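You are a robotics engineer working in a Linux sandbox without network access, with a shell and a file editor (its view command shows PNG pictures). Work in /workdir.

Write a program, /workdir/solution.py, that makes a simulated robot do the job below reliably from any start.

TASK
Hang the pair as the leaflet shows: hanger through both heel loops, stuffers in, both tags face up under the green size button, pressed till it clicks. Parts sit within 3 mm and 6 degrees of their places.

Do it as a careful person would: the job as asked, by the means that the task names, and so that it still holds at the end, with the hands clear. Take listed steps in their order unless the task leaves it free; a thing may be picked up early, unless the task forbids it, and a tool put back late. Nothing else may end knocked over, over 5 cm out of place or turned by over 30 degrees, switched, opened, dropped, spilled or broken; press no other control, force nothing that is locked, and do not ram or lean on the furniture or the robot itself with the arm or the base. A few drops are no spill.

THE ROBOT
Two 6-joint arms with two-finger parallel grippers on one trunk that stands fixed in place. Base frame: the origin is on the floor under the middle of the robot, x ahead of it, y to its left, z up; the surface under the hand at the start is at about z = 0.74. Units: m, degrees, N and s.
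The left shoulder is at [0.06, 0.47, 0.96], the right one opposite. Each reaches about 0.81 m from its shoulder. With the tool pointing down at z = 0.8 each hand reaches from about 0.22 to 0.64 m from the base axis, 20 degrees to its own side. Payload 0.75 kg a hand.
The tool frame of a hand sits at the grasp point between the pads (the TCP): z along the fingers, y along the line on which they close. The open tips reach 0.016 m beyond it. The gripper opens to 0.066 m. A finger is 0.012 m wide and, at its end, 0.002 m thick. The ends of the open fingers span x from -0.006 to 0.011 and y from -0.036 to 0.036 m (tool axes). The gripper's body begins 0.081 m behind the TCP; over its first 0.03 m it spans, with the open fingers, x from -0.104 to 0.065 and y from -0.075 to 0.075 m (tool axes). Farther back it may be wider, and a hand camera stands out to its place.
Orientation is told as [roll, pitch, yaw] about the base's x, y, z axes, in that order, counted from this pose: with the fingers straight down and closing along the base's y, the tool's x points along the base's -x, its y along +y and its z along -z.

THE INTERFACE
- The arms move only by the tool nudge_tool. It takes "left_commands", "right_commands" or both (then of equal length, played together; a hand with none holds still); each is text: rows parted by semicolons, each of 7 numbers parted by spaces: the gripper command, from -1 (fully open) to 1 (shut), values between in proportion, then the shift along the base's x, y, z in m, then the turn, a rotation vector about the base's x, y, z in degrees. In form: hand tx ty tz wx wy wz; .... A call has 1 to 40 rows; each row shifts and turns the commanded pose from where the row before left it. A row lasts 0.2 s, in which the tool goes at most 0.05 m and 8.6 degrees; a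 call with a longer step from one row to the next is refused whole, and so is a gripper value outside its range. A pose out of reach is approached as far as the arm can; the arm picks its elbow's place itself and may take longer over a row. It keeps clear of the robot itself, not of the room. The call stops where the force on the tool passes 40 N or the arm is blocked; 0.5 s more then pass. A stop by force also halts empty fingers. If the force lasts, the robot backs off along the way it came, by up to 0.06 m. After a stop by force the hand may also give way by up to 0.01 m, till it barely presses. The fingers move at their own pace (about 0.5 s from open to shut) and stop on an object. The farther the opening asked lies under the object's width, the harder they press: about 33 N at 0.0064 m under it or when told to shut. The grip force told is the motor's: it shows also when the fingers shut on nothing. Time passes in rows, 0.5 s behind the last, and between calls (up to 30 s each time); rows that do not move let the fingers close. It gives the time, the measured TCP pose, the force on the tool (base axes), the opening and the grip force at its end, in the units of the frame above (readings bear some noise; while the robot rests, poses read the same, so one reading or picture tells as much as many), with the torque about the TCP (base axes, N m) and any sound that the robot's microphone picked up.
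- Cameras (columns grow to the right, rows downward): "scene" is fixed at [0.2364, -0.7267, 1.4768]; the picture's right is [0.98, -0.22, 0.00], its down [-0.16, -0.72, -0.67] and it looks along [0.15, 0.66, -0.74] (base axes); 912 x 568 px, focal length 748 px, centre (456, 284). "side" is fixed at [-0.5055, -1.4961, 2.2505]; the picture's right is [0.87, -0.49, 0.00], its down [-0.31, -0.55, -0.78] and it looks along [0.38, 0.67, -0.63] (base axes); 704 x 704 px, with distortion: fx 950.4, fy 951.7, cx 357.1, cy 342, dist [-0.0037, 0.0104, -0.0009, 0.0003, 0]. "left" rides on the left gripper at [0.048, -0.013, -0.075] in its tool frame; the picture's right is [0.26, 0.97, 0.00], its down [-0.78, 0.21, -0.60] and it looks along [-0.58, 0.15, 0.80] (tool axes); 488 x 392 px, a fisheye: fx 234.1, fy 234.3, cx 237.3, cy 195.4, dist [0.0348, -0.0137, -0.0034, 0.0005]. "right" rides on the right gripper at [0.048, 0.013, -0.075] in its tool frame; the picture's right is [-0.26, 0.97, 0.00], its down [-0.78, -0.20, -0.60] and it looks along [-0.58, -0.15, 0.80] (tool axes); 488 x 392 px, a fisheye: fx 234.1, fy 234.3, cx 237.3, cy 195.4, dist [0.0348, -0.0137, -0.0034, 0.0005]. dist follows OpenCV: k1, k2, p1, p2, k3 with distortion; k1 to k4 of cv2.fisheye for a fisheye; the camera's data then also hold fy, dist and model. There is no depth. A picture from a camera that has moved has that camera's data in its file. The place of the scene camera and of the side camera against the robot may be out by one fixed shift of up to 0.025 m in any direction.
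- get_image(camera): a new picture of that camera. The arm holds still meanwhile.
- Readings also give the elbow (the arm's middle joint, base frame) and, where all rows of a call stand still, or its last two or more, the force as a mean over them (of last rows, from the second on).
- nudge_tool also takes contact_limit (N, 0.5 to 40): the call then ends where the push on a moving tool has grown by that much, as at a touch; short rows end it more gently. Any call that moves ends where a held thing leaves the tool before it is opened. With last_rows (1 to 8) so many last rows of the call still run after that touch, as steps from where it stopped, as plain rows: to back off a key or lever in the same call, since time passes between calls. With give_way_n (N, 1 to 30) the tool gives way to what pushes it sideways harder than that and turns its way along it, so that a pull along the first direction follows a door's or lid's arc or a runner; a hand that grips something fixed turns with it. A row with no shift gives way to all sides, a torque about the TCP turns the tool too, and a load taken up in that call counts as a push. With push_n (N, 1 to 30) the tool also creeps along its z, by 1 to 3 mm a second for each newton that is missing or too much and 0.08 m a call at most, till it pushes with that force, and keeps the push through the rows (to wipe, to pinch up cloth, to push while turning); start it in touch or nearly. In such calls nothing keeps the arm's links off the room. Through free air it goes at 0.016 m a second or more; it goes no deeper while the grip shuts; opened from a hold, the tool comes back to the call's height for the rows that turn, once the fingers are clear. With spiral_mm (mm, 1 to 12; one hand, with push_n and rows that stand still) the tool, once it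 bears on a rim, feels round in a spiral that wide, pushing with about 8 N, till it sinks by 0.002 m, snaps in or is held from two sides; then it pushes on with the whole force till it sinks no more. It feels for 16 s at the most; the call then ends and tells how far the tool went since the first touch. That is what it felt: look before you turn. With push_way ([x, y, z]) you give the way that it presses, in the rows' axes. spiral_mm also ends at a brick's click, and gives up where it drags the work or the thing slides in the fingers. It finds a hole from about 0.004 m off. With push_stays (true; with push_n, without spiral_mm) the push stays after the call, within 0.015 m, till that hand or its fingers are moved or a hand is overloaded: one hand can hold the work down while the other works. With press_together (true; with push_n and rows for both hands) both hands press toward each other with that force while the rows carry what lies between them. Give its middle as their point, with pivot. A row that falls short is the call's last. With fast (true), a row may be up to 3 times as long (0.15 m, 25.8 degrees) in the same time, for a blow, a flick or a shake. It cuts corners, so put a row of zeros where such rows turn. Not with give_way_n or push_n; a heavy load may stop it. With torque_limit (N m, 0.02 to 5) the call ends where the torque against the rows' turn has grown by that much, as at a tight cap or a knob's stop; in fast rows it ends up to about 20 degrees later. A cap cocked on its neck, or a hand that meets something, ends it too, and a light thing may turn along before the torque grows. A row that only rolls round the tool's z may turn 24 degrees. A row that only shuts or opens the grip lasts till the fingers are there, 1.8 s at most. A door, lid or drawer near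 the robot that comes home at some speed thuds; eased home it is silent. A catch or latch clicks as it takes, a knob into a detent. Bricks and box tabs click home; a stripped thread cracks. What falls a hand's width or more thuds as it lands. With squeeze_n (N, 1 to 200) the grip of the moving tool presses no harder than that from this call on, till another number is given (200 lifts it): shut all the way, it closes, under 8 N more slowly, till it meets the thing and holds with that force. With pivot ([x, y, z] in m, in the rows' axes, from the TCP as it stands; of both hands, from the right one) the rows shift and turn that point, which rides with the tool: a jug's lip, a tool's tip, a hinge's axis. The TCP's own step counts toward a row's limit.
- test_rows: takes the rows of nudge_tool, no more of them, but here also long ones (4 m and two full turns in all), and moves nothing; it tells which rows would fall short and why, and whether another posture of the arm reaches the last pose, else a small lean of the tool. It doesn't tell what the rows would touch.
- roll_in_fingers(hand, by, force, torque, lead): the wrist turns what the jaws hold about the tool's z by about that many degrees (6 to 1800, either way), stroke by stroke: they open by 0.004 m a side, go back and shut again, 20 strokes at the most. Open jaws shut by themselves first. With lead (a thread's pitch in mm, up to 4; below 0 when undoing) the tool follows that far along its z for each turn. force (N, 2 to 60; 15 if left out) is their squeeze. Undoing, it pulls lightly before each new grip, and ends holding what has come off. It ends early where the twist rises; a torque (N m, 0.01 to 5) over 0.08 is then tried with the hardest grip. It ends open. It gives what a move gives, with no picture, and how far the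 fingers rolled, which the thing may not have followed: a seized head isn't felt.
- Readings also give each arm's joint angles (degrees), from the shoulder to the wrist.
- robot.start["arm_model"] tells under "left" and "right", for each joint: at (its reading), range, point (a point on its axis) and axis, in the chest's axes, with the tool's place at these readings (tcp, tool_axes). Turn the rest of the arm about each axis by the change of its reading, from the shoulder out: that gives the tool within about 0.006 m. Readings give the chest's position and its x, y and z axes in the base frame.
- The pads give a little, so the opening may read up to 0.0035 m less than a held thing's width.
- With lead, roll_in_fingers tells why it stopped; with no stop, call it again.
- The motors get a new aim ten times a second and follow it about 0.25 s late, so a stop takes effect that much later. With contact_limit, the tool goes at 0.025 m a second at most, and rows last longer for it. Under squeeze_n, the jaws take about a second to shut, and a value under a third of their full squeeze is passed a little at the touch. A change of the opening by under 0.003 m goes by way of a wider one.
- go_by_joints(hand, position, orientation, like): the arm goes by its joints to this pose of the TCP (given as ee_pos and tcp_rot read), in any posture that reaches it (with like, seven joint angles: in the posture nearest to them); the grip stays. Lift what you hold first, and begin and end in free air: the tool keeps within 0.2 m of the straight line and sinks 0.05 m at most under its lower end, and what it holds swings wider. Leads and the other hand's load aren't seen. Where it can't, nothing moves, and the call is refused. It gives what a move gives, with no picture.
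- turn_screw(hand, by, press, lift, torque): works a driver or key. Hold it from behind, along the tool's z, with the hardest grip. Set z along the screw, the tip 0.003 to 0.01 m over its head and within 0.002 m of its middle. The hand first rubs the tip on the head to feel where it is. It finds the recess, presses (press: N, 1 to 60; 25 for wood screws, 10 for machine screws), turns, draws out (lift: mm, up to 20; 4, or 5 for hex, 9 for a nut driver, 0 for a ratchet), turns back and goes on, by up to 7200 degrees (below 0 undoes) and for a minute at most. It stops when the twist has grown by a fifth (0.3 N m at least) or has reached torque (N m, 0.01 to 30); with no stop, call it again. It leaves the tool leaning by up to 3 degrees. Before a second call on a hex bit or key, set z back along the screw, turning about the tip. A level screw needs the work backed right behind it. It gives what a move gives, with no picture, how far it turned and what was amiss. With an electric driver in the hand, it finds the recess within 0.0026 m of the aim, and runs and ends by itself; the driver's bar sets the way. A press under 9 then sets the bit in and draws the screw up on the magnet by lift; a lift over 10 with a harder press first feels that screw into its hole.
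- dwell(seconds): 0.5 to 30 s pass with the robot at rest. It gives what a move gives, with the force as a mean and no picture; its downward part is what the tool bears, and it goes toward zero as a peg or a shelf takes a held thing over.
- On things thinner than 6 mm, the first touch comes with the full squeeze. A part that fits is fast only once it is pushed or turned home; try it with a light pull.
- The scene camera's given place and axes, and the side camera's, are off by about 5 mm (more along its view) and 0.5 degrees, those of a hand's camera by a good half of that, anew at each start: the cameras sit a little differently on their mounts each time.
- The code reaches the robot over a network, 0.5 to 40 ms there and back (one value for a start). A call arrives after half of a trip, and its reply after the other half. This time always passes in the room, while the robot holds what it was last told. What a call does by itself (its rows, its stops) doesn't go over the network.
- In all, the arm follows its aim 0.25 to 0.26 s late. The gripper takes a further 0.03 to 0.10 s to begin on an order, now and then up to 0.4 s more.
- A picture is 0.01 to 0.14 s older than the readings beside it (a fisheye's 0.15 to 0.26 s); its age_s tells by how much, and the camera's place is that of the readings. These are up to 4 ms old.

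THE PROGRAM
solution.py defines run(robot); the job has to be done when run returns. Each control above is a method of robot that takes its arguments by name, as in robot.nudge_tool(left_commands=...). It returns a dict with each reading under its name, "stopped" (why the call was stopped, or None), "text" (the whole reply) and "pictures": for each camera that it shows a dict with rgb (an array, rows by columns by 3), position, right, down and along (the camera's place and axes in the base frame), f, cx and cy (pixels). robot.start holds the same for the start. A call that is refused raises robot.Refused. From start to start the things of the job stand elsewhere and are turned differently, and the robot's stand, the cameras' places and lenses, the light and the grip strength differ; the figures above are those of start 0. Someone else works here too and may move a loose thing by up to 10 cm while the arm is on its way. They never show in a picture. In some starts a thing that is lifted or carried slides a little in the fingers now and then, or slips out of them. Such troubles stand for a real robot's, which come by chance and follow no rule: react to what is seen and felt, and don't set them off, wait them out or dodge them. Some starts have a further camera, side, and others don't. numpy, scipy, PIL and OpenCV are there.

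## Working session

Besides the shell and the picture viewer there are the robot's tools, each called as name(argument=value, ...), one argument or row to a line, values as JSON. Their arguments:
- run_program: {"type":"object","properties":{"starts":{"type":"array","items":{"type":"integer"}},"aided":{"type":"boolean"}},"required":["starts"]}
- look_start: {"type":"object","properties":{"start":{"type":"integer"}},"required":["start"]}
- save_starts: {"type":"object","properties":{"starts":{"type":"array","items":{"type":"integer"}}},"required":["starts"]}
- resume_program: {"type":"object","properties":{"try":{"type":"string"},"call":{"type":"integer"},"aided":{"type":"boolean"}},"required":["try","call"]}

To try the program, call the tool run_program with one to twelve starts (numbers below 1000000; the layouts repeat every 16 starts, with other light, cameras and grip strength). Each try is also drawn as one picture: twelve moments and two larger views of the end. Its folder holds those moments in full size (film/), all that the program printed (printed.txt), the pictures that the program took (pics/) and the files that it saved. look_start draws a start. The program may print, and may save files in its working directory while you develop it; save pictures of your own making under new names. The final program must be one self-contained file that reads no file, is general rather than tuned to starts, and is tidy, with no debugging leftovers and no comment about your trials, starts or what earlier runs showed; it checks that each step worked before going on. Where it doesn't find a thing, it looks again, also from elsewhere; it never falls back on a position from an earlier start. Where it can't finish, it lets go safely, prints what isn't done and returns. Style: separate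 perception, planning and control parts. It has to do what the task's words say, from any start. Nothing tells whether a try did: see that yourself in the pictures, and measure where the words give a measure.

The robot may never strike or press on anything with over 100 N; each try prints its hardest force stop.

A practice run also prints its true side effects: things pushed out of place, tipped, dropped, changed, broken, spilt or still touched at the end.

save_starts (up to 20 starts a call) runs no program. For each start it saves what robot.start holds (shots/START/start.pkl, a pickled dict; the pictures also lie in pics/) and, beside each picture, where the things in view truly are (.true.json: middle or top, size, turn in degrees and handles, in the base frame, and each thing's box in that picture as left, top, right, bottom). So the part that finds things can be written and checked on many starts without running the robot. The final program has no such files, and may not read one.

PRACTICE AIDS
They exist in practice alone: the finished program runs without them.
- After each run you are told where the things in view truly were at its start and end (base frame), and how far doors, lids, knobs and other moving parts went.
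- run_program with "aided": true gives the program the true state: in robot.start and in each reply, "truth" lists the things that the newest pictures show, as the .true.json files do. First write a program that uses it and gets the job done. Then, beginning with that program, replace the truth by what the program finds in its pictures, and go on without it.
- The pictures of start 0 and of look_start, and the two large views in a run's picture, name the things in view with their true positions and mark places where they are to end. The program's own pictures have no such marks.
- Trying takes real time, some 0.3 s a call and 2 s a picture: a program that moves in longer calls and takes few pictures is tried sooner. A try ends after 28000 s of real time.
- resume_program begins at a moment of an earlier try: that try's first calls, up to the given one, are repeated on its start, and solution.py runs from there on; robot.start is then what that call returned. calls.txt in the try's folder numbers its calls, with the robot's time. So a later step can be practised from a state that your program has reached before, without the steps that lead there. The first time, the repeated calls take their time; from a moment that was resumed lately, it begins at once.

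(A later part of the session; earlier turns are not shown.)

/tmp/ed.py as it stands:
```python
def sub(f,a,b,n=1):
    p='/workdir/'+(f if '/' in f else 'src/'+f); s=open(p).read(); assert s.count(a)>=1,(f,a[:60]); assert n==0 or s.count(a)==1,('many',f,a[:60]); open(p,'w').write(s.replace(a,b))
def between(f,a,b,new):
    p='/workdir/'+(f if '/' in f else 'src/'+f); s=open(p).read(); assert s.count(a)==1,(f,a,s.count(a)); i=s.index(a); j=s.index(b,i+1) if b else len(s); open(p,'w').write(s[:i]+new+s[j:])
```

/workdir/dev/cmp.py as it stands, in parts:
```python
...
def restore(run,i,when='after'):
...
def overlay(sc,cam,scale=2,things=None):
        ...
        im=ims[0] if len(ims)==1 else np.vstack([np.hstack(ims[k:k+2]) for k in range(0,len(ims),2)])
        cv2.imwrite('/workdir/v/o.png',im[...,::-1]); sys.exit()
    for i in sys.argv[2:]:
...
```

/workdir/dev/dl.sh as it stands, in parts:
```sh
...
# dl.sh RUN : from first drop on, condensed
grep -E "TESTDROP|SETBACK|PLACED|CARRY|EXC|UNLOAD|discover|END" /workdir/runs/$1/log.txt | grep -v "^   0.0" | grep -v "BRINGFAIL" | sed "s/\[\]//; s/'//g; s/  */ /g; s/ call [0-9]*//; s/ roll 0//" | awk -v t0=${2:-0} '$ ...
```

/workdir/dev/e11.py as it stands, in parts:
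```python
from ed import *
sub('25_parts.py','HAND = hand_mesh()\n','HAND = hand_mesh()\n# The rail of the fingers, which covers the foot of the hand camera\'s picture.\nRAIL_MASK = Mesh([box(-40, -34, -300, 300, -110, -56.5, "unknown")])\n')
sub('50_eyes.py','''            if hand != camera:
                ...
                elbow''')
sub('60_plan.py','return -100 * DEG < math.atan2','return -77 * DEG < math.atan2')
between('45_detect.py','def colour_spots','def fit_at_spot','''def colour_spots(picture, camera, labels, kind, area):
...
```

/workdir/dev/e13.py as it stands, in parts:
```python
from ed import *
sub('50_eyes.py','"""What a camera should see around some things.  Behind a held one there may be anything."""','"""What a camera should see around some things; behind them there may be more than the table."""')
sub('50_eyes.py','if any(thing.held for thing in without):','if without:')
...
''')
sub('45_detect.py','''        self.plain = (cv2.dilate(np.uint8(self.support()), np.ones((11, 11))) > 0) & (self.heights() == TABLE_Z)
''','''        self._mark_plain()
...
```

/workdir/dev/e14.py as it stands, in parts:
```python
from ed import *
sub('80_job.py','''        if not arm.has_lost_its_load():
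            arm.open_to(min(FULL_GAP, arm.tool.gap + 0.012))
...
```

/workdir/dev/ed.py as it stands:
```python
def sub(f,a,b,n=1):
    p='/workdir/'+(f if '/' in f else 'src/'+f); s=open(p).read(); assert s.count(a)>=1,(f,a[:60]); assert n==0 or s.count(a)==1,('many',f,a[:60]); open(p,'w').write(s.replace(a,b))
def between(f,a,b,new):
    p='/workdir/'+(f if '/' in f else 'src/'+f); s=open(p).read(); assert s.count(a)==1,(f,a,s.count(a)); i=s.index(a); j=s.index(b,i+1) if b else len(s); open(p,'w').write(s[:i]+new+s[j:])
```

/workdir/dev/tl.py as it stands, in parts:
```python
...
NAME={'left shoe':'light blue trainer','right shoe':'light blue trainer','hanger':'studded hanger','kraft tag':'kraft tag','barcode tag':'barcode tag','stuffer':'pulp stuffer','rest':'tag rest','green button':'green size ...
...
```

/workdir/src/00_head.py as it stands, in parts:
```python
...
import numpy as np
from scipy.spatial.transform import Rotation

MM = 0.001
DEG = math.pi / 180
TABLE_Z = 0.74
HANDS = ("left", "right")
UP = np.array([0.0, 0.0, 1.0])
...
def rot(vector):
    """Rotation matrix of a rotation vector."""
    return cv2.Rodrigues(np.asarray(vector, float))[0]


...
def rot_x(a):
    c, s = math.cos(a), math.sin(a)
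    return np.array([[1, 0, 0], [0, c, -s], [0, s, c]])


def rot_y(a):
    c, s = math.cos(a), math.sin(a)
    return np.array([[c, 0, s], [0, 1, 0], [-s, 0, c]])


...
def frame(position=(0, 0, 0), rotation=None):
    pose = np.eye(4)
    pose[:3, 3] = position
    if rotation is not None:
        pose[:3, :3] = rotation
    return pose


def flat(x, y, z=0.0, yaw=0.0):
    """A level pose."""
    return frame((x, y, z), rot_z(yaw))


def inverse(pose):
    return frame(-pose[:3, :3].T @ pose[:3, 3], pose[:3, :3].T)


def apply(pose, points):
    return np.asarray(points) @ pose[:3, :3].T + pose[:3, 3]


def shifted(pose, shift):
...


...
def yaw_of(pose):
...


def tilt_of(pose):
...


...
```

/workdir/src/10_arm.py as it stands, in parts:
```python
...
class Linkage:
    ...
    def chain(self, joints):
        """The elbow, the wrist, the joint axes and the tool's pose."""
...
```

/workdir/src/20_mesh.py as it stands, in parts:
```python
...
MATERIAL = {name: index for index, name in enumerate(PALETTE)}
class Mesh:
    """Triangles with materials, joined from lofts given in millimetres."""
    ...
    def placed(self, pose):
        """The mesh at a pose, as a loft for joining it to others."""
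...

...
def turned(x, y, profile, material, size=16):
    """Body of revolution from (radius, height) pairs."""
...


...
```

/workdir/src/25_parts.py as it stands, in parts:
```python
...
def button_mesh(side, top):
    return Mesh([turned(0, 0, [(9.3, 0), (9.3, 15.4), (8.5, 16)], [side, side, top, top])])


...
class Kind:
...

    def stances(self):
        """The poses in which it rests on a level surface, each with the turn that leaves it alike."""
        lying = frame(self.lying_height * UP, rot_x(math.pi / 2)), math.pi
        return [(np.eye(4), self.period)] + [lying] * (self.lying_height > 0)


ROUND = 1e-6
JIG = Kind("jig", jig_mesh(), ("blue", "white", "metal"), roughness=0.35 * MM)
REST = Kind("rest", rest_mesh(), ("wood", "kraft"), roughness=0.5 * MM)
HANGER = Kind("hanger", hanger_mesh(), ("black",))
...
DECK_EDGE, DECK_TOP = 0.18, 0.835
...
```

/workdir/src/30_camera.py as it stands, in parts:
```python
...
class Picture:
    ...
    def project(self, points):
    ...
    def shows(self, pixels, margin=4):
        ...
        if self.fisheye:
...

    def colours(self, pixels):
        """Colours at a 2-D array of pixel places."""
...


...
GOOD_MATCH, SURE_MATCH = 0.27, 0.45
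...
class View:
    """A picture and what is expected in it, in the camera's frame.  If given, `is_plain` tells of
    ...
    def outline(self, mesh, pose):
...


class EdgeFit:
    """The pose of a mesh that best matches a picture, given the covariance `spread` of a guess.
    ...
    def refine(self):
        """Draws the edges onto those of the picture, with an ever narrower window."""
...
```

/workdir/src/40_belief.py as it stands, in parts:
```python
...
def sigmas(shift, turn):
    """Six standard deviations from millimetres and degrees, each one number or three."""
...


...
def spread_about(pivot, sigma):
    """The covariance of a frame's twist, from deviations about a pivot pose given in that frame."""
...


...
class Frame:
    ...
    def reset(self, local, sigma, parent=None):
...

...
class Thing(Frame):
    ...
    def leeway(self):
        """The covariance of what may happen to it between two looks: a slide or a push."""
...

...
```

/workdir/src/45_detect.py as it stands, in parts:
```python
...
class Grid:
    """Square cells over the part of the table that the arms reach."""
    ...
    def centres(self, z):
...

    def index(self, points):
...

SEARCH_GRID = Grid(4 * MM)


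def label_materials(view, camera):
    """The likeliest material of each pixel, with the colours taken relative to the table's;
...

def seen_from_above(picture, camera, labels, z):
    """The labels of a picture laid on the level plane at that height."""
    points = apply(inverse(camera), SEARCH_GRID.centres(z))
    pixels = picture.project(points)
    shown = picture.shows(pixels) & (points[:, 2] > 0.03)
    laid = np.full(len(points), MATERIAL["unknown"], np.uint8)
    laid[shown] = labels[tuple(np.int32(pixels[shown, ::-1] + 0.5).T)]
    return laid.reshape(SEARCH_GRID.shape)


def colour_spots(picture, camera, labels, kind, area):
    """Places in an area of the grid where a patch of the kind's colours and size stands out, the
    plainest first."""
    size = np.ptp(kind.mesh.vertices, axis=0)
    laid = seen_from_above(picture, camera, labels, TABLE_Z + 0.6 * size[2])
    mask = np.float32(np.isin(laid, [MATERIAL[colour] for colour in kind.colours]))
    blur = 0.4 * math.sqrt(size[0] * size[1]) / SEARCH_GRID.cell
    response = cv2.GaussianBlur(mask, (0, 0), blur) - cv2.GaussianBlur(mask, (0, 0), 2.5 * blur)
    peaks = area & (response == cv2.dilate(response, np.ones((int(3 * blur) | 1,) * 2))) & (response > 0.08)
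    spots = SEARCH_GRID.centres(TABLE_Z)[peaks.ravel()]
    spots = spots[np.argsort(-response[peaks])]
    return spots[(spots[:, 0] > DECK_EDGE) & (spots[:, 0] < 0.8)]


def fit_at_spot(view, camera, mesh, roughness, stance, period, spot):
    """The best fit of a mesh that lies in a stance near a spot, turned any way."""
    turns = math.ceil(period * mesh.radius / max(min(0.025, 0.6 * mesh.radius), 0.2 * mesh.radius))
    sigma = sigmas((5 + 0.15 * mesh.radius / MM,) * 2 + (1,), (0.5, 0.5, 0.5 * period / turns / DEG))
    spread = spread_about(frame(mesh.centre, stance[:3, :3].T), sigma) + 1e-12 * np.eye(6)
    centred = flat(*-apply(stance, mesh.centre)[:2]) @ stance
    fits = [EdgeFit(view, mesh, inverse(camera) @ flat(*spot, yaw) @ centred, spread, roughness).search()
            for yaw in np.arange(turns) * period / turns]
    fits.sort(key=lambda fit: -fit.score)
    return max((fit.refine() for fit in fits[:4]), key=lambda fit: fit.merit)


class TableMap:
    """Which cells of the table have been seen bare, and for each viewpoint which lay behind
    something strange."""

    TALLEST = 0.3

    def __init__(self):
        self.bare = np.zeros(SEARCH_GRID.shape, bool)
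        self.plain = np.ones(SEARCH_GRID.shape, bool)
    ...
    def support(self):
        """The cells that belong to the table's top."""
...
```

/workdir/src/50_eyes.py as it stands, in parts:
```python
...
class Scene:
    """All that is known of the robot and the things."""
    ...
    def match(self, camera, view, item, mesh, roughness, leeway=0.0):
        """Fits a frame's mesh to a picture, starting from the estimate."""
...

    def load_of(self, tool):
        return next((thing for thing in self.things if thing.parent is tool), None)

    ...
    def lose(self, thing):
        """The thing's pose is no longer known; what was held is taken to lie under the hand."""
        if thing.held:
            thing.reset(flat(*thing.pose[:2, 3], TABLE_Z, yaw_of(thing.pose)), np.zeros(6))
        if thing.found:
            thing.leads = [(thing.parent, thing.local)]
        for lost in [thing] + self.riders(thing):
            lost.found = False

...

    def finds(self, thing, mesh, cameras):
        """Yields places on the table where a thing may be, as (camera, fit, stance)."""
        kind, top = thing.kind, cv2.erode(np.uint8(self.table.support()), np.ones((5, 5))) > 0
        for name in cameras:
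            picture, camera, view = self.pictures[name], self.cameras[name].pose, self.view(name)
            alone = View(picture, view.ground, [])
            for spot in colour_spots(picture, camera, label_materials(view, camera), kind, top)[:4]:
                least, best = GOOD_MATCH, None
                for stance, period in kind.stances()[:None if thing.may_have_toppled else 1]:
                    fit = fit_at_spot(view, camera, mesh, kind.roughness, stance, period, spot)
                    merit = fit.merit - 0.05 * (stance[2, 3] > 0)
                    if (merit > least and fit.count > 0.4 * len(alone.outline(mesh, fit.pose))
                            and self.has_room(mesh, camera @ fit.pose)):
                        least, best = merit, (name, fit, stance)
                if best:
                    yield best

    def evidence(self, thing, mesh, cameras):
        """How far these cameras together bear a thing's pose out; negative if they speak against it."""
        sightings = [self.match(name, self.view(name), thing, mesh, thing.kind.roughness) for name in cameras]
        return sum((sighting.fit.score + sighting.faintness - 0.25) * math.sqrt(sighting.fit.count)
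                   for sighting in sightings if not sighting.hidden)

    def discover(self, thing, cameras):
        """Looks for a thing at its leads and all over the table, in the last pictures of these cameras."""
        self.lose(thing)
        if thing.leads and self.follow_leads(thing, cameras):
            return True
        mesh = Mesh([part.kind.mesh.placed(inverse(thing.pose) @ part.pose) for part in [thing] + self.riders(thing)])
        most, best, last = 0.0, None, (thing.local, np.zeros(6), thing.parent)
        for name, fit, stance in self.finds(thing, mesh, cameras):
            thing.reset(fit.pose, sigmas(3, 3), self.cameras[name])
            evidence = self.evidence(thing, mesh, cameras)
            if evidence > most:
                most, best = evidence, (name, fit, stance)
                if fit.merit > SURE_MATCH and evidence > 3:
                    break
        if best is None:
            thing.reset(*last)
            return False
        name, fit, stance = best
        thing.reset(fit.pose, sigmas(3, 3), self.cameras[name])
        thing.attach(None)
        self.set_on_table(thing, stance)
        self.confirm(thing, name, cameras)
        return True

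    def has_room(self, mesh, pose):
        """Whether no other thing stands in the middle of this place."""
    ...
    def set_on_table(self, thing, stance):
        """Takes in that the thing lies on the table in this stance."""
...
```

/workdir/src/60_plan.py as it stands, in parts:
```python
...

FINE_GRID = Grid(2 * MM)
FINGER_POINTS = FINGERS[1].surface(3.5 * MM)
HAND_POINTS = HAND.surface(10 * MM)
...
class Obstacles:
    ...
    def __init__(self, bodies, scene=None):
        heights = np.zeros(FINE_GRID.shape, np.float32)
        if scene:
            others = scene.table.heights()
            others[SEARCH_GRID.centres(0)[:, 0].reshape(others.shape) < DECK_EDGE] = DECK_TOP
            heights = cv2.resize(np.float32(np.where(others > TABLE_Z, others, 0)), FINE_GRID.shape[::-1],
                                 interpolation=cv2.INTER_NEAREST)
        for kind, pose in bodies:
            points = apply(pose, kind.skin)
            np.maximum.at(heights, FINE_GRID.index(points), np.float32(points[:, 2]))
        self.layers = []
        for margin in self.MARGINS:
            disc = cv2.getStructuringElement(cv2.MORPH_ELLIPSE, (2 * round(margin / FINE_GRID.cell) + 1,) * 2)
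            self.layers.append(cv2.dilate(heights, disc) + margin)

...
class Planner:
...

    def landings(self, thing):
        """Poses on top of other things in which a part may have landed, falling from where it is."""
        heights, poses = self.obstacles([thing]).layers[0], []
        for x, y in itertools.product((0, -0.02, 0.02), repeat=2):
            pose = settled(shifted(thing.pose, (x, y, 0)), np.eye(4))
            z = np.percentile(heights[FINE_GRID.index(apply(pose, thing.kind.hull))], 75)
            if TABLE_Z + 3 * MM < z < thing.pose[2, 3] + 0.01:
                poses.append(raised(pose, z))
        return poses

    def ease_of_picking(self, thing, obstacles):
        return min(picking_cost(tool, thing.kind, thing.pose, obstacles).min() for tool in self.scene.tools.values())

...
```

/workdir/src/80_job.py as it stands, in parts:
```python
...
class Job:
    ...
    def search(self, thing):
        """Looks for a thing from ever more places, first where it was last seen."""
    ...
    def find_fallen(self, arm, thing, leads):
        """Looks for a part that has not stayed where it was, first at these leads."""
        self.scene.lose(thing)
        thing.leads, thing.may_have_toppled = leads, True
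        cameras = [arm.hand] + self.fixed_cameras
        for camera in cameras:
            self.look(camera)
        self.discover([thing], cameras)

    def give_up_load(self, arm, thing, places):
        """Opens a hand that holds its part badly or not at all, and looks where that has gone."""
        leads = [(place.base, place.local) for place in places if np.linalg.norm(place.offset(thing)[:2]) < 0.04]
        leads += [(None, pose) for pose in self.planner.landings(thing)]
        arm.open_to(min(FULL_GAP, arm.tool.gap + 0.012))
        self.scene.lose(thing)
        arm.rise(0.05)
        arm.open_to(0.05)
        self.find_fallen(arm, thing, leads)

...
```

```bash
cd /workdir && mkdir -p bak && cp -r src bak/src_0200 && cd dev && python - <<'E'
from ed import *
sub('00_head.py','from scipy.spatial.transform import Rotation','from scipy.spatial import ConvexHull\nfrom scipy.spatial.transform import Rotation')
sub('25_parts.py','''    return Mesh([turned(0, 0, [(9.3, 0), (9.3, 15.4), (8.5, 16)], [side, side, top, top])])''',
'''    """Origin under the middle, where the hole is."""
    return Mesh([turned(0, 0, [(3.4, 0), (9.3, 0), (9.3, 15.4), (8.5, 16)], ["black", top, side, top, top])])''')
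between('25_parts.py','    def stances(self):','\n\nROUND','''    def stances(self):
        """The poses in which it rests on a level surface, each with the turn that leaves its outline alike."""
        lying = frame(self.lying_height * UP, rot_x(math.pi / 2)), math.pi
        return [(np.eye(4), self.period)] + [lying] * (self.lying_height > 0)

    def reversal(self):
        """The half turn about its middle that swaps its head and its foot."""
        return frame(2 * self.mesh.centre[2] * UP, rot_y(math.pi))
''')
sub('45_detect.py','''SEARCH_GRID = Grid(4 * MM)
''','''SEARCH_GRID, FINE_GRID = Grid(4 * MM), Grid(2 * MM)


def height_map(bodies):
    """The top of bodies, given as (kind, pose), over the fine grid; zero where there is none."""
    heights = np.zeros(FINE_GRID.shape, np.float32)
    for kind, pose in bodies:
        points = apply(pose, kind.skin)
        np.maximum.at(heights, FINE_GRID.index(points), np.float32(points[:, 2]))
    return heights
''')
between('45_detect.py','def fit_at_spot(','class TableMap','''def poses_at(spot, mesh, stance, period):
    """A mesh in a stance with its middle over a spot, turned in steps small enough for a fit."""
    turns = math.ceil(period * mesh.radius / max(min(0.025, 0.6 * mesh.radius), 0.2 * mesh.radius))
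    centred = flat(*-apply(stance, mesh.centre)[:2]) @ stance
    return [flat(*spot[:2], TABLE_Z, yaw) @ centred for yaw in np.arange(turns) * period / turns]


def lowered(kind, pose, heights):
    """The pose in which a part comes to rest on a height map, if it only sinks and tips."""
    points, middle = apply(pose, kind.hull), apply(pose, kind.mesh.centre)
    lifts = np.maximum(heights[FINE_GRID.index(points)], TABLE_Z) - points[:, 2]
    planes = ConvexHull(np.c_[(points - middle)[:, :2], lifts]).equations
    planes = planes[planes[:, 2] > 0.01]
    *normal, offset = planes[np.argmax(planes[:, 3] / planes[:, 2])]
    return frame(middle - UP * offset / normal[2], rot(np.cross(UP, normal))) @ frame(-middle) @ pose


def landings(kind, spot, heights):
    """Poses near a spot in which a part may lie on top of other things, or lean on them."""
    steps = np.linspace(-0.054, 0.054, 5 if kind.mesh.radius > 0.05 else 7)
    level_poses = [pose for shift in itertools.product(steps, steps) for stance in kind.stances()
                   for pose in poses_at(spot[:2] + shift, kind.mesh, *stance)]
    rested = [(pose, lowered(kind, pose, heights)) for pose in level_poses]
    return [rest for pose, rest in rested if np.abs(rest - pose).max() > 2 * MM and tilt_of(rest @ inverse(pose)) < 0.7]


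def fit_near(view, camera, mesh, roughness, poses, sigma):
    """The best fit of a mesh that lies near one of these poses, by deviations in the room's axes."""
    fits = [EdgeFit(view, mesh, inverse(camera) @ pose, spread_about(frame(mesh.centre, pose[:3, :3].T), sigma),
                    roughness).search() for pose in poses]
    fits.sort(key=lambda fit: -fit.merit)
    return max((fit.refine() for fit in fits[:4 + len(fits) // 12]), key=lambda fit: fit.merit)


''')
between('50_eyes.py','    def finds(self','    def evidence(','''    def finds_on_table(self, thing, mesh, cameras):
        """Yields places on the table where a thing may be, as (camera, fit, stance)."""
        kind, top = thing.kind, cv2.erode(np.uint8(self.table.support()), np.ones((5, 5))) > 0
        top &= self.table.plain | (not thing.leads)
        for name in cameras:
            picture, camera, view = self.pictures[name], self.cameras[name].pose, self.view(name)
            alone = View(picture, view.ground, [])
            for spot in colour_spots(picture, camera, label_materials(view, camera), kind, top)[:4]:
                least, best = GOOD_MATCH, None
                for stance, period in kind.stances()[:None if thing.may_have_toppled else 1]:
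                    poses = poses_at(spot, mesh, stance, period)
                    sigma = sigmas((5 + 0.15 * mesh.radius / MM,) * 2 + (1,), (0.5, 0.5, period / DEG / len(poses) / 2))
                    fit = fit_near(view, camera, mesh, kind.roughness, poses, sigma + 1e-6)
                    merit = fit.merit - 0.05 * (stance[2, 3] > 0)
                    if (merit > least and fit.count > 0.4 * len(alone.outline(mesh, fit.pose))
                            and self.has_room(mesh, camera @ fit.pose)):
                        least, best = merit, (name, fit, stance)
                if best:
                    yield best

    def finds_on_things(self, thing, spot, cameras):
        """Yields places on top of other things near a spot where a thing may have fallen, likewise."""
        kind, others = thing.kind, [(other.kind, other.pose) for other in self.things if other.found and not other.held]
        poses = landings(kind, spot, height_map(others)) if thing.may_have_toppled else []
        for name in cameras if poses else ():
            fit = fit_near(self.view(name), self.cameras[name].pose, kind.mesh, kind.roughness, poses,
                           sigmas((8, 8, 4), (7, 7, 10)))
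            if fit.merit > GOOD_MATCH + 0.08:
                yield name, fit, None

''')
sub('50_eyes.py','''        for name, fit, stance in self.finds(thing, mesh, cameras):''','''        for name, fit, stance in itertools.chain(self.finds_on_table(thing, mesh, cameras),
                                                 self.finds_on_things(thing, thing.middle, cameras)):''')
sub('50_eyes.py','''        self.set_on_table(thing, stance)
''','''        if stance is not None:
            self.set_on_table(thing, stance)
''')
sub('50_eyes.py','''            thing.leads = [(thing.parent, thing.local)]
''','''            thing.leads, thing.may_have_toppled = [(thing.parent, thing.local)], True
''')
sub('50_eyes.py','''    def load_of(self, tool):''','''    def weigh_ends(self, camera, thing):
        """Turns a part that may have toppled end for end, if a close picture bears that out better."""
        view, kind = self.view(camera, [thing]), thing.kind
        fits = [self.match(camera, view, thing, mesh, 0.15 * MM, 0.02 * thing.leeway()).fit
                for mesh in (kind.mesh, Mesh([kind.mesh.placed(kind.reversal())]))]
        print('ENDS', [(round(fit.score, 3), fit.count) for fit in fits])
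        is_reversed = fits[1].merit > fits[0].merit + 0.04 * (tilt_of(thing.pose) < 45 * DEG)
        if is_reversed:
            thing.reset(thing.pose @ kind.reversal(), sigmas(2, 1))
        thing.may_have_toppled = False
        return is_reversed

    def load_of(self, tool):''')
sub('60_plan.py','''FINE_GRID = Grid(2 * MM)
''','')
between('60_plan.py','''        heights = np.zeros(FINE_GRID.shape, np.float32)
''','        self.layers = []','''        heights = height_map(bodies)
        if scene:
            others = scene.table.heights()
            others[SEARCH_GRID.centres(0)[:, 0].reshape(others.shape) < DECK_EDGE] = DECK_TOP
            heights = np.maximum(heights, cv2.resize(np.float32(np.where(others > TABLE_Z, others, 0)),
                                                     FINE_GRID.shape[::-1], interpolation=cv2.INTER_NEAREST))
''')
between('60_plan.py','    def landings(self','    def ease_of_picking','')
sub('80_job.py','''        leads += [(None, pose) for pose in self.planner.landings(thing)]
''','')
sub('80_job.py','''        thing.leads, thing.may_have_toppled = leads, True
''','''        thing.leads += leads
''')
E
sed -n 17,57p ../src/20_mesh.py; cat lib.py; grep -n "discover\|TESTDROP\|SETBACK" ../runs/029_start3[123]/log.txt | cut -c1-170 | awk -F: '{c[$1]++; if (c[$1]>10 && c[$1]<30) print}' | sed 's/..\/runs\/029_//; s/\/log.txt//'
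```

```text
class Mesh:
    """Triangles with materials, joined from lofts given in millimetres."""

    def __init__(self, lofts):
        starts = np.cumsum([0] + [len(v) for v, _, _ in lofts])
        self.vertices = np.vstack([v for v, _, _ in lofts]) * MM
        self.faces = np.vstack([f + s for (_, f, _), s in zip(lofts, starts)])
        self.materials = np.concatenate([m for _, _, m in lofts])
        a, b, c = self.vertices[self.faces].transpose(1, 0, 2)
        self.normals = unit(np.cross(b - a, c - a))
        self.offsets = np.sum(self.normals * a, axis=1)
        pairs = np.sort(self.faces[:, [0, 1, 1, 2, 2, 0]].reshape(-1, 2), axis=1)
        order = np.lexsort(pairs.T)
        self.edges = pairs[order[::2]]
        self.edge_faces = order.reshape(-1, 2) // 3
        one, other = self.edge_faces.T
        crease = np.sum(self.normals[one] * self.normals[other], axis=1) < 0.5
        self.marked = crease | (self.materials[one] != self.materials[other])
        self.centre = (self.vertices.min(0) + self.vertices.max(0)) / 2
        self.radius = np.linalg.norm(self.vertices - self.centre, axis=1).max()

    def placed(self, pose):
        """The mesh at a pose, as a loft for joining it to others."""
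        return apply(pose, self.vertices) / MM, self.faces, self.materials

    def surface(self, spacing):
        """Points all over the surface, about one in each cube of that side."""
        corners = self.vertices[self.faces]
        longest = np.linalg.norm(corners - np.roll(corners, 1, axis=1), axis=2).max(axis=1)
        steps = np.ceil(1.5 * longest / spacing).astype(int)
        clouds = []
        for count in np.unique(steps):
            a, b = np.triu_indices(count + 1)
            shares = np.c_[a, b - a, count - b] / count
            clouds.append((shares @ corners[steps == count]).reshape(-1, 3))
        points = np.vstack(clouds)
        points = points[np.argsort(-np.linalg.norm(points - self.centre, axis=1))]
        cubes = np.floor(points / spacing).astype(np.int64) @ (1, 1 << 16, 1 << 32)
        return points[np.unique(cubes, return_index=True)[1]]


import sys,glob,os
ROOT='/workdir'
def load(upto='99'):
    g={'__name__':'sol'}
    import types; m=types.ModuleType('sol'); sys.modules['sol']=m
    for f in sorted(glob.glob(ROOT+'/src/*.py')):
        if os.path.basename(f)[:2]<=upto: exec(compile(open(f).read(),f,'exec'),m.__dict__)
    return m
start31:33:  55.3   BRINGFAIL the left arm was stopped: TESTDROP row 4 of 25 at [0.5127, -0.0327, 0.8696]
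start31:35:  56.4 SETBACK hanger : the green button has slipped
start31:42:  61.5   discover green button ['left', 'scene', 'side'] False [511. -47. 740.] -1 tilt 0
start31:48:  73.2   discover green button ['scene', 'side'] True [509. -44. 740.] -0 tilt 0
start31:106: 174.2    TEXT TESTDROP row 19 of 40 at [0.4404, 0.2908, 0.8759] ['heard: thud']
start31:108: 174.9   BRINGFAIL the left arm was stopped: TESTDROP row 19 of 40 at [0.4404, 0.2908, 0.8759]
start31:110: 176.1 SETBACK hanger : the hanger has slipped
start31:117: 181.2   discover hanger ['left', 'scene', 'side'] True [471. 266. 746.] -46 tilt 8
start31:125: 197.8   discover kraft tag ['scene', 'side', 'left'] False [430. 220. 762.] -12 tilt 0
start31:126: 197.8 SETBACK hanger : the kraft tag has moved
start31:132: 207.7   discover kraft tag ['scene', 'side'] False [429. 220. 762.] -12 tilt 0
start31:135: 214.7   discover kraft tag ['left'] False [429. 220. 762.] -12 tilt 0
start31:138: 217.8   discover kraft tag ['left'] False [429. 220. 762.] -12 tilt 0
start31:141: 221.6   discover kraft tag ['left'] False [429. 220. 762.] -12 tilt 0
start31:145: 232.9   discover kraft tag ['right'] False [429. 220. 762.] -12 tilt 0
start31:148: 236.7   discover kraft tag ['right'] False [430. 221. 762.] -12 tilt 0
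start31:152: 248.9   discover kraft tag ['left'] False [430. 221. 762.] -12 tilt 0
start31:155: 252.8   discover kraft tag ['left'] False [430. 221. 762.] -12 tilt 0
start31:159: 263.1   discover kraft tag ['right'] False [430. 221. 762.] -12 tilt 0
start32:36:  45.6   BRINGFAIL the left arm was stopped: TESTDROP row 6 of 22 at [0.3447, 0.2234, 0.8509]
start32:38:  47.0 SETBACK hanger : the hanger has slipped
start32:45:  52.1   discover hanger ['left', 'scene', 'side'] True [357. 254. 743.] -8 tilt 11
start32:85: 128.3   discover right shoe ['scene', 'side', 'right'] True [523.  68. 740.] 92 tilt 0
start32:86: 128.3 SETBACK left shoe : the right shoe has moved
start32:151: 225.6    TEXT TESTDROP row 13 of 20 at [0.3606, -0.2145, 0.8287] []
start32:153: 226.3   BRINGFAIL the right arm was stopped: TESTDROP row 13 of 20 at [0.3606, -0.2145, 0.8287]
start32:155: 229.2 SETBACK right shoe : the stuffer has slipped
start32:162: 234.8   discover stuffer ['right', 'scene', 'side'] True [ 359. -207.  740.] 137 tilt 0
start32:340: 460.3    TEXT TESTDROP row 6 of 23 at [0.3018, 0.1854, 0.8533] []
start32:342: 461.1   BRINGFAIL the left arm was stopped: TESTDROP row 6 of 23 at [0.3018, 0.1854, 0.8533]
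start32:344: 464.6 SETBACK kraft tag : the kraft tag has slipped
start32:351: 469.7   discover kraft tag ['left', 'scene', 'side'] True [322. 187. 754.] -8 tilt 24
start32:359: 486.2 SETBACK kraft tag : no hand can bring the kraft tag
start32:368: 505.2 SETBACK kraft tag : no hand can bring the kraft tag
start32:377: 524.1 SETBACK kraft tag : no hand can bring the kraft tag
start32:386: 543.0 SETBACK kraft tag : no hand can bring the kraft tag
start32:395: 562.2 SETBACK kraft tag : no hand can bring the kraft tag
start32:404: 581.9 SETBACK kraft tag : no hand can bring the kraft tag
start33:35:  49.1    TEXT TESTDROP row 10 of 23 at [0.398, 0.1365, 0.8636] []
start33:37:  49.9   BRINGFAIL the left arm was stopped: TESTDROP row 10 of 23 at [0.398, 0.1365, 0.8636]
start33:39:  51.2 SETBACK hanger : the hanger has slipped
start33:46:  57.3   discover hanger ['left', 'scene', 'side'] False [428. 121. 740.] 3 tilt 0
start33:50:  65.6   discover kraft tag ['side', 'scene'] True [686. 522. 740.] 93 tilt 0
start33:54:  75.7   discover hanger ['scene', 'side'] False [428. 121. 740.] 3 tilt 0
start33:57:  83.4   discover hanger ['left'] False [428. 121. 740.] 3 tilt 0
start33:61:  95.8   discover hanger ['right'] False [428. 121. 740.] 3 tilt 0
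start33:64:  99.9   discover hanger ['right'] False [428. 121. 740.] 3 tilt 0
start33:68: 109.3   discover hanger ['left'] False [428. 121. 740.] 3 tilt 0
start33:72: 116.2   discover hanger ['left'] False [428. 121. 740.] 3 tilt 0
start33:76: 129.0   discover hanger ['right'] False [428. 121. 740.] 3 tilt 0
start33:80: 138.2   discover hanger ['left'] False [428. 121. 740.] 3 tilt 0
start33:84: 150.5   discover hanger ['right'] False [428. 121. 740.] 3 tilt 0
start33:88: 163.9   discover hanger ['left'] False [428. 121. 740.] 3 tilt 0
start33:92: 177.2   discover hanger ['right'] False [428. 121. 740.] 3 tilt 0
start33:95: 181.3   discover hanger ['right'] False [428. 121. 740.] 3 tilt 0
start33:100: 188.9   discover hanger ['scene', 'side'] False [428. 121. 740.] 3 tilt 0
start33:103: 195.9   discover hanger ['left'] False [428. 121. 740.] 3 tilt 0
```

```bash
cd /workdir/dev && python - <<'E'
from ed import *
between('45_detect.py','def seen_from_above(','def colour_spots','''def labels_at(picture, labels, points):
    """The labels of a picture at points in its camera's frame."""
    pixels = picture.project(points)
    shown = picture.shows(pixels) & (points[:, 2] > 0.03)
    found = np.full(len(points), MATERIAL["unknown"], np.uint8)
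    found[shown] = labels[tuple(np.int32(pixels[shown, ::-1] + 0.5).T)]
    return found


def seen_from_above(picture, camera, labels, z):
    """The labels of a picture laid on the level plane at that height."""
    return labels_at(picture, labels, apply(inverse(camera), SEARCH_GRID.centres(z))).reshape(SEARCH_GRID.shape)


''')
sub('45_detect.py','''    mask = np.float32(np.isin(laid, [MATERIAL[colour] for colour in kind.colours]))''','''    mask = np.float32(kind.wears(laid))''')
sub('25_parts.py','''    def stances(self):''','''    def wears(self, labels):
        """Which of these materials are its colours."""
        return np.isin(labels, [MATERIAL[colour] for colour in self.colours])

    def stances(self):''')
sub('45_detect.py','''np.linspace(-0.054, 0.054, 5 if kind.mesh.radius > 0.05 else 7)''','''np.linspace(-0.1, 0.1, 9 if kind.mesh.radius > 0.05 else 13)''')
between('50_eyes.py','    def finds_on_things(','    def evidence(','''    def finds_on_things(self, thing, spot, cameras):
        """Yields places on top of other things near a spot where a thing may have fallen, likewise."""
        kind, others = thing.kind, [other for other in self.things if other.found and not other.held]
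        poses = landings(kind, spot, height_map((other.kind, other.pose) for other in others))
        for name in cameras if poses else ():
            picture, camera = self.pictures[name], self.cameras[name].pose
            unlike = [other for other in others if other.kind.colours != kind.colours]
            labels = label_materials(self.view(name, unlike), camera)
            poses.sort(key=lambda pose: -kind.wears(labels_at(picture, labels, apply(inverse(camera) @ pose, kind.hull))).sum())
            fit = fit_near(self.view(name), camera, kind.mesh, kind.roughness, poses[:100], sigmas((8, 8, 4), (7, 7, 10)))
            if fit.merit > GOOD_MATCH + 0.08:
                yield name, fit, None

''')
sub('50_eyes.py','''        for name, fit, stance in itertools.chain(self.finds_on_table(thing, mesh, cameras),
                                                 self.finds_on_things(thing, thing.middle, cameras)):''','''        fallen = self.finds_on_things(thing, thing.middle, cameras) if thing.may_have_toppled else ()
        for name, fit, stance in itertools.chain(self.finds_on_table(thing, mesh, cameras), fallen):''')
E
cat > rum.py <<'E'
# rum.py RUN LASTPIC name PIC... : rediscover a thing with these pictures
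from cmp import *
run,name=sys.argv[1],sys.argv[2]; ids=list(map(int,sys.argv[3:]))
sc,d,pic=restore(run,ids[-1]); cams=[]
for i in ids:
    s2,d2,p2=restore(run,i); sc.pictures[d2['camera']]=p2; cams.append(d2['camera'])
t=[t for t in sc.things if t.name==name.replace('_',' ')]; t=[x for x in t if not x.found] or t; t=t[0]
print('last',np.round(t.middle/MM)); t.may_have_toppled=True; t.found=False; t.leads=[(None,shifted(t.pose,(0,0,.3)))]
old=Scene.evidence
def ev(s,th,m,c):
    e=old(s,th,m,c); print('   cand',np.round(th.middle/MM),'yaw %.0f tilt %.0f ev %.1f  t %.1f'%(yaw_of(th.pose)/DEG,tilt_of(th.pose)/DEG,e,time.time()-t0)); return e
Scene.evidence=ev
t0=time.time(); r=sc.discover(t,cams); print(r,np.round(t.middle/MM),'yaw %.0f tilt %.0f'%(yaw_of(t.pose)/DEG,tilt_of(t.pose)/DEG),'%.1fs'%(time.time()-t0))
T=d['truth']; T=T['things'] if isinstance(T,dict) else T
print([(np.round(np.array(x['centre'])/MM),x['yaw']+90) for x in T or [] if x['name']==NAME[t.name]])
ims=[]
for c in cams:
    p=sc.pictures[c]; px=p.project(apply(inverse(sc.cameras[c].pose),t.middle[None]))[0]; r=130 if c in HANDS else 90; s=500/(2*r)
    im=overlay(sc,c,s); im=np.pad(im,((500,500),(500,500),(0,0))); x,y=np.clip(px*s,-200,np.array(im.shape[1::-1])-800).astype(int)+500; ims.append(im[y-250:y+250,x-250:x+250])
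cv2.imwrite('/workdir/v/o.png',np.hstack(ims)[...,::-1]); pickle.dump(sc,open('/tmp/rum.pkl','wb'))
E
grep -n "pic" ../runs/029_start33/log.txt | sed -n '1,20p' | cut -c1-100; sed -n 112,126p ../runs/029_start31/log.txt | grep pic | cut -c1-170;  sed -n 345,351p ../runs/029_start32/log.txt | grep pic | cut -c1-170
```

```text
12:  21.3   pic 1 call 7 scene 0.3s lef:0.53/260/0 rig:0.53/260/1 res:0.55/134/1 jig:0.71/202/0 han:
13:  21.3   pic 2 call 8 side 0.3s res:0.45/67/0 rig:0.60/195/0 jig:0.71/33/0 lef:0.60/151/0 stu:0.6
15:  21.3   pic 3 call 9 scene 0.3s lef:0.53/260/0 rig:0.52/260/0 res:0.55/134/0 jig:0.70/203/0 han:
18:  36.0   pic 4 call 12 left 0.2s res:0.69/153/1 kra:0.68/221/1 gre:0.36/46/0 *han:0.55/252/1
22:  40.1   pic 5 call 15 left 0.2s res:0.61/119/1 kra:0.64/154/1 gre:0.40/53/0 yel:0.79/20/1 red:0.
26:  42.1   pic 6 call 17 left 0.2s res:0.59/124/2 kra:0.62/46/1 gre:0.40/57/0 *han:0.62/260/1
30:  43.7   pic 7 call 19 left 0.1s *han:0.57/260/0 res:0.48/83/1 kra:0.61/50/2 gre:0.42/57/1
33:  45.6   pic 8 call 21 left 0.2s *han:0.63/260/0 res:0.64/104/0 kra:0.65/153/0 gre:0.37/53/0 yel:
43:  57.3   pic 9 call 29 left 0.1s res:0.58/254/1 jig:0.66/240/1 bar:0.71/165/1 kra:-0.00/186/0!! s
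44:  57.3   pic 10 call 30 scene 0.2s lef:0.52/260/0 rig:0.52/260/0 res:0.54/141/0 jig:0.69/202/0 st
45:  57.3   pic 11 call 31 side 0.3s res:0.43/61/1 rig:0.59/214/0 jig:0.76/161/0 lef:0.61/156/0 stu:
48:  65.6   pic 12 call 33 scene 0.3s lef:0.52/260/0 rig:0.53/260/0 res:0.54/142/0 jig:0.69/202/0 st
49:  65.6   pic 13 call 34 side 0.2s res:0.42/62/1 rig:0.60/212/0 jig:0.76/162/0 lef:0.60/155/0 stu:
52:  75.7   pic 14 call 37 scene 0.2s lef:0.52/260/0 rig:0.53/260/0 res:0.53/143/0 jig:0.70/200/0 st
53:  75.7   pic 15 call 38 side 0.2s res:0.38/62/1 rig:0.60/193/0 jig:0.69/37/0 lef:0.60/155/0 stu:0
56:  83.4   pic 16 call 41 left 0.2s res:0.60/260/1 jig:0.69/90/1 bar:0.71/189/1 stu:0.54/20/0 kra:0
60:  95.8   pic 17 call 46 right 0.1s jig:0.70/260/0 res:0.31/143/4 rig:0.61/260/1 stu:0.33/28/0 bar
63:  99.9   pic 18 call 48 right 0.1s rig:0.42/187/1 jig:0.53/260/0 res:0.46/42/0 stu:0.66/56/0 bar:
67: 109.3   pic 19 call 52 left 0.1s res:0.49/171/0 bar:0.59/26/1
70: 116.2   pic 20 call 55 left 0.3s res:0.12/150/1!! bar:0.58/65/0 kra:0.40/35/0
 181.2   pic 31 call 92 left 0.1s res:0.53/220/0 kra:-0.01/189/0!! bar:0.69/155/1
 181.2   pic 32 call 93 scene 0.3s res:0.42/80/1 jig:0.72/260/1 rig:0.57/260/1 lef:0.63/260/0 stu:0.61/43/0 stu:0.64/37/0 gre:0.26/22/5
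 181.2   pic 33 call 94 side 0.2s res:0.49/208/0 lef:0.53/260/0 rig:0.62/260/0 jig:0.64/260/1 stu:0.46/50/0 stu:0.40/49/1 bar:0.71/102/0 kra:0.06/103/14!! gre:0.15/21/5! 
 186.0   pic 34 call 96 scene 0.2s res:0.42/85/1 jig:0.72/260/1 rig:0.56/260/1 lef:0.62/260/0 stu:0.59/43/0 stu:0.63/37/0 gre:0.32/22/5
 197.8   pic 35 call 99 left 0.3s res:0.48/168/5 jig:0.51/118/1 kra:0.03/158/3!! rig:0.48/129/1 lef:0.18/52/1! stu:-0.30/3/0! *han:0.49/260/2
 197.8   pic 36 call 100 scene 0.2s res:0.14/69/0! jig:0.72/260/1 rig:0.56/260/1 lef:0.62/260/0 bar:0.54/51/0 stu:0.60/43/0 stu:0.67/37/0 gre:0.34/22/4
 197.8   pic 37 call 101 side 0.3s res:0.50/192/0 lef:0.52/260/1 rig:0.62/260/0 jig:0.64/260/1 han:0.30/118/1 stu:0.48/50/0 stu:0.39/49/0 bar:0.71/102/0 kra:0.06/103/14!!
 469.7   pic 100 call 260 left 0.3s res:0.59/260/1 lef:0.57/49/0 jig:0.66/228/1 han:0.77/71/1 rig:-0.20/8/0! bar:0.71/231/0
 469.7   pic 101 call 261 scene 0.3s res:0.59/158/1 rig:0.45/260/0 lef:0.42/235/0 jig:0.65/214/0 han:0.62/150/0 stu:0.11/22/0! stu:0.49/20/0 bar:0.57/94/0 yel:0.43/18/0 r
 469.7   pic 102 call 262 side 0.4s res:0.45/213/1 lef:0.44/260/1 rig:0.40/260/1 jig:0.51/240/0 han:0.62/177/1 stu:0.40/29/0 stu:0.32/28/0 bar:0.64/131/0 red:0.39/23/0 ye
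```

```bash
cd /workdir/dev && python rum.py 029_start33 hanger 9 10 11 && cp ../v/o.png /tmp/a.png && python rum.py 029_start31 kraft_tag 31 32 33 && cp ../v/o.png /tmp/b.png && python rum.py 029_start32 kraft_tag 100 101 102 && python -c "
import cv2,numpy as np
cv2.imwrite('/workdir/v/o.png',np.vstack([cv2.imread(f) for f in ('/tmp/a.png','/tmp/b.png','/workdir/v/o.png')]))"
```

```text
last [402. 120. 749.]
   cand [410. 212. 766.] yaw 10 tilt 26 ev 5.4  t 5.7
True [410. 212. 766.] yaw 10 tilt 26 5.8s
[(array([408., 215., 766.]), 10.0)]
last [411. 225. 763.]
   cand [367. 214. 751.] yaw 8 tilt 24 ev 8.2  t 5.0
True [367. 215. 752.] yaw 9 tilt 24 5.1s
[(array([371., 220., 753.]), 10.0)]
last [315. 164. 741.]
   cand [303. 189. 755.] yaw -8 tilt 26 ev 14.1  t 3.9
True [303. 189. 756.] yaw -8 tilt 25 4.0s
[(array([296., 192., 757.]), -7.0)]
```

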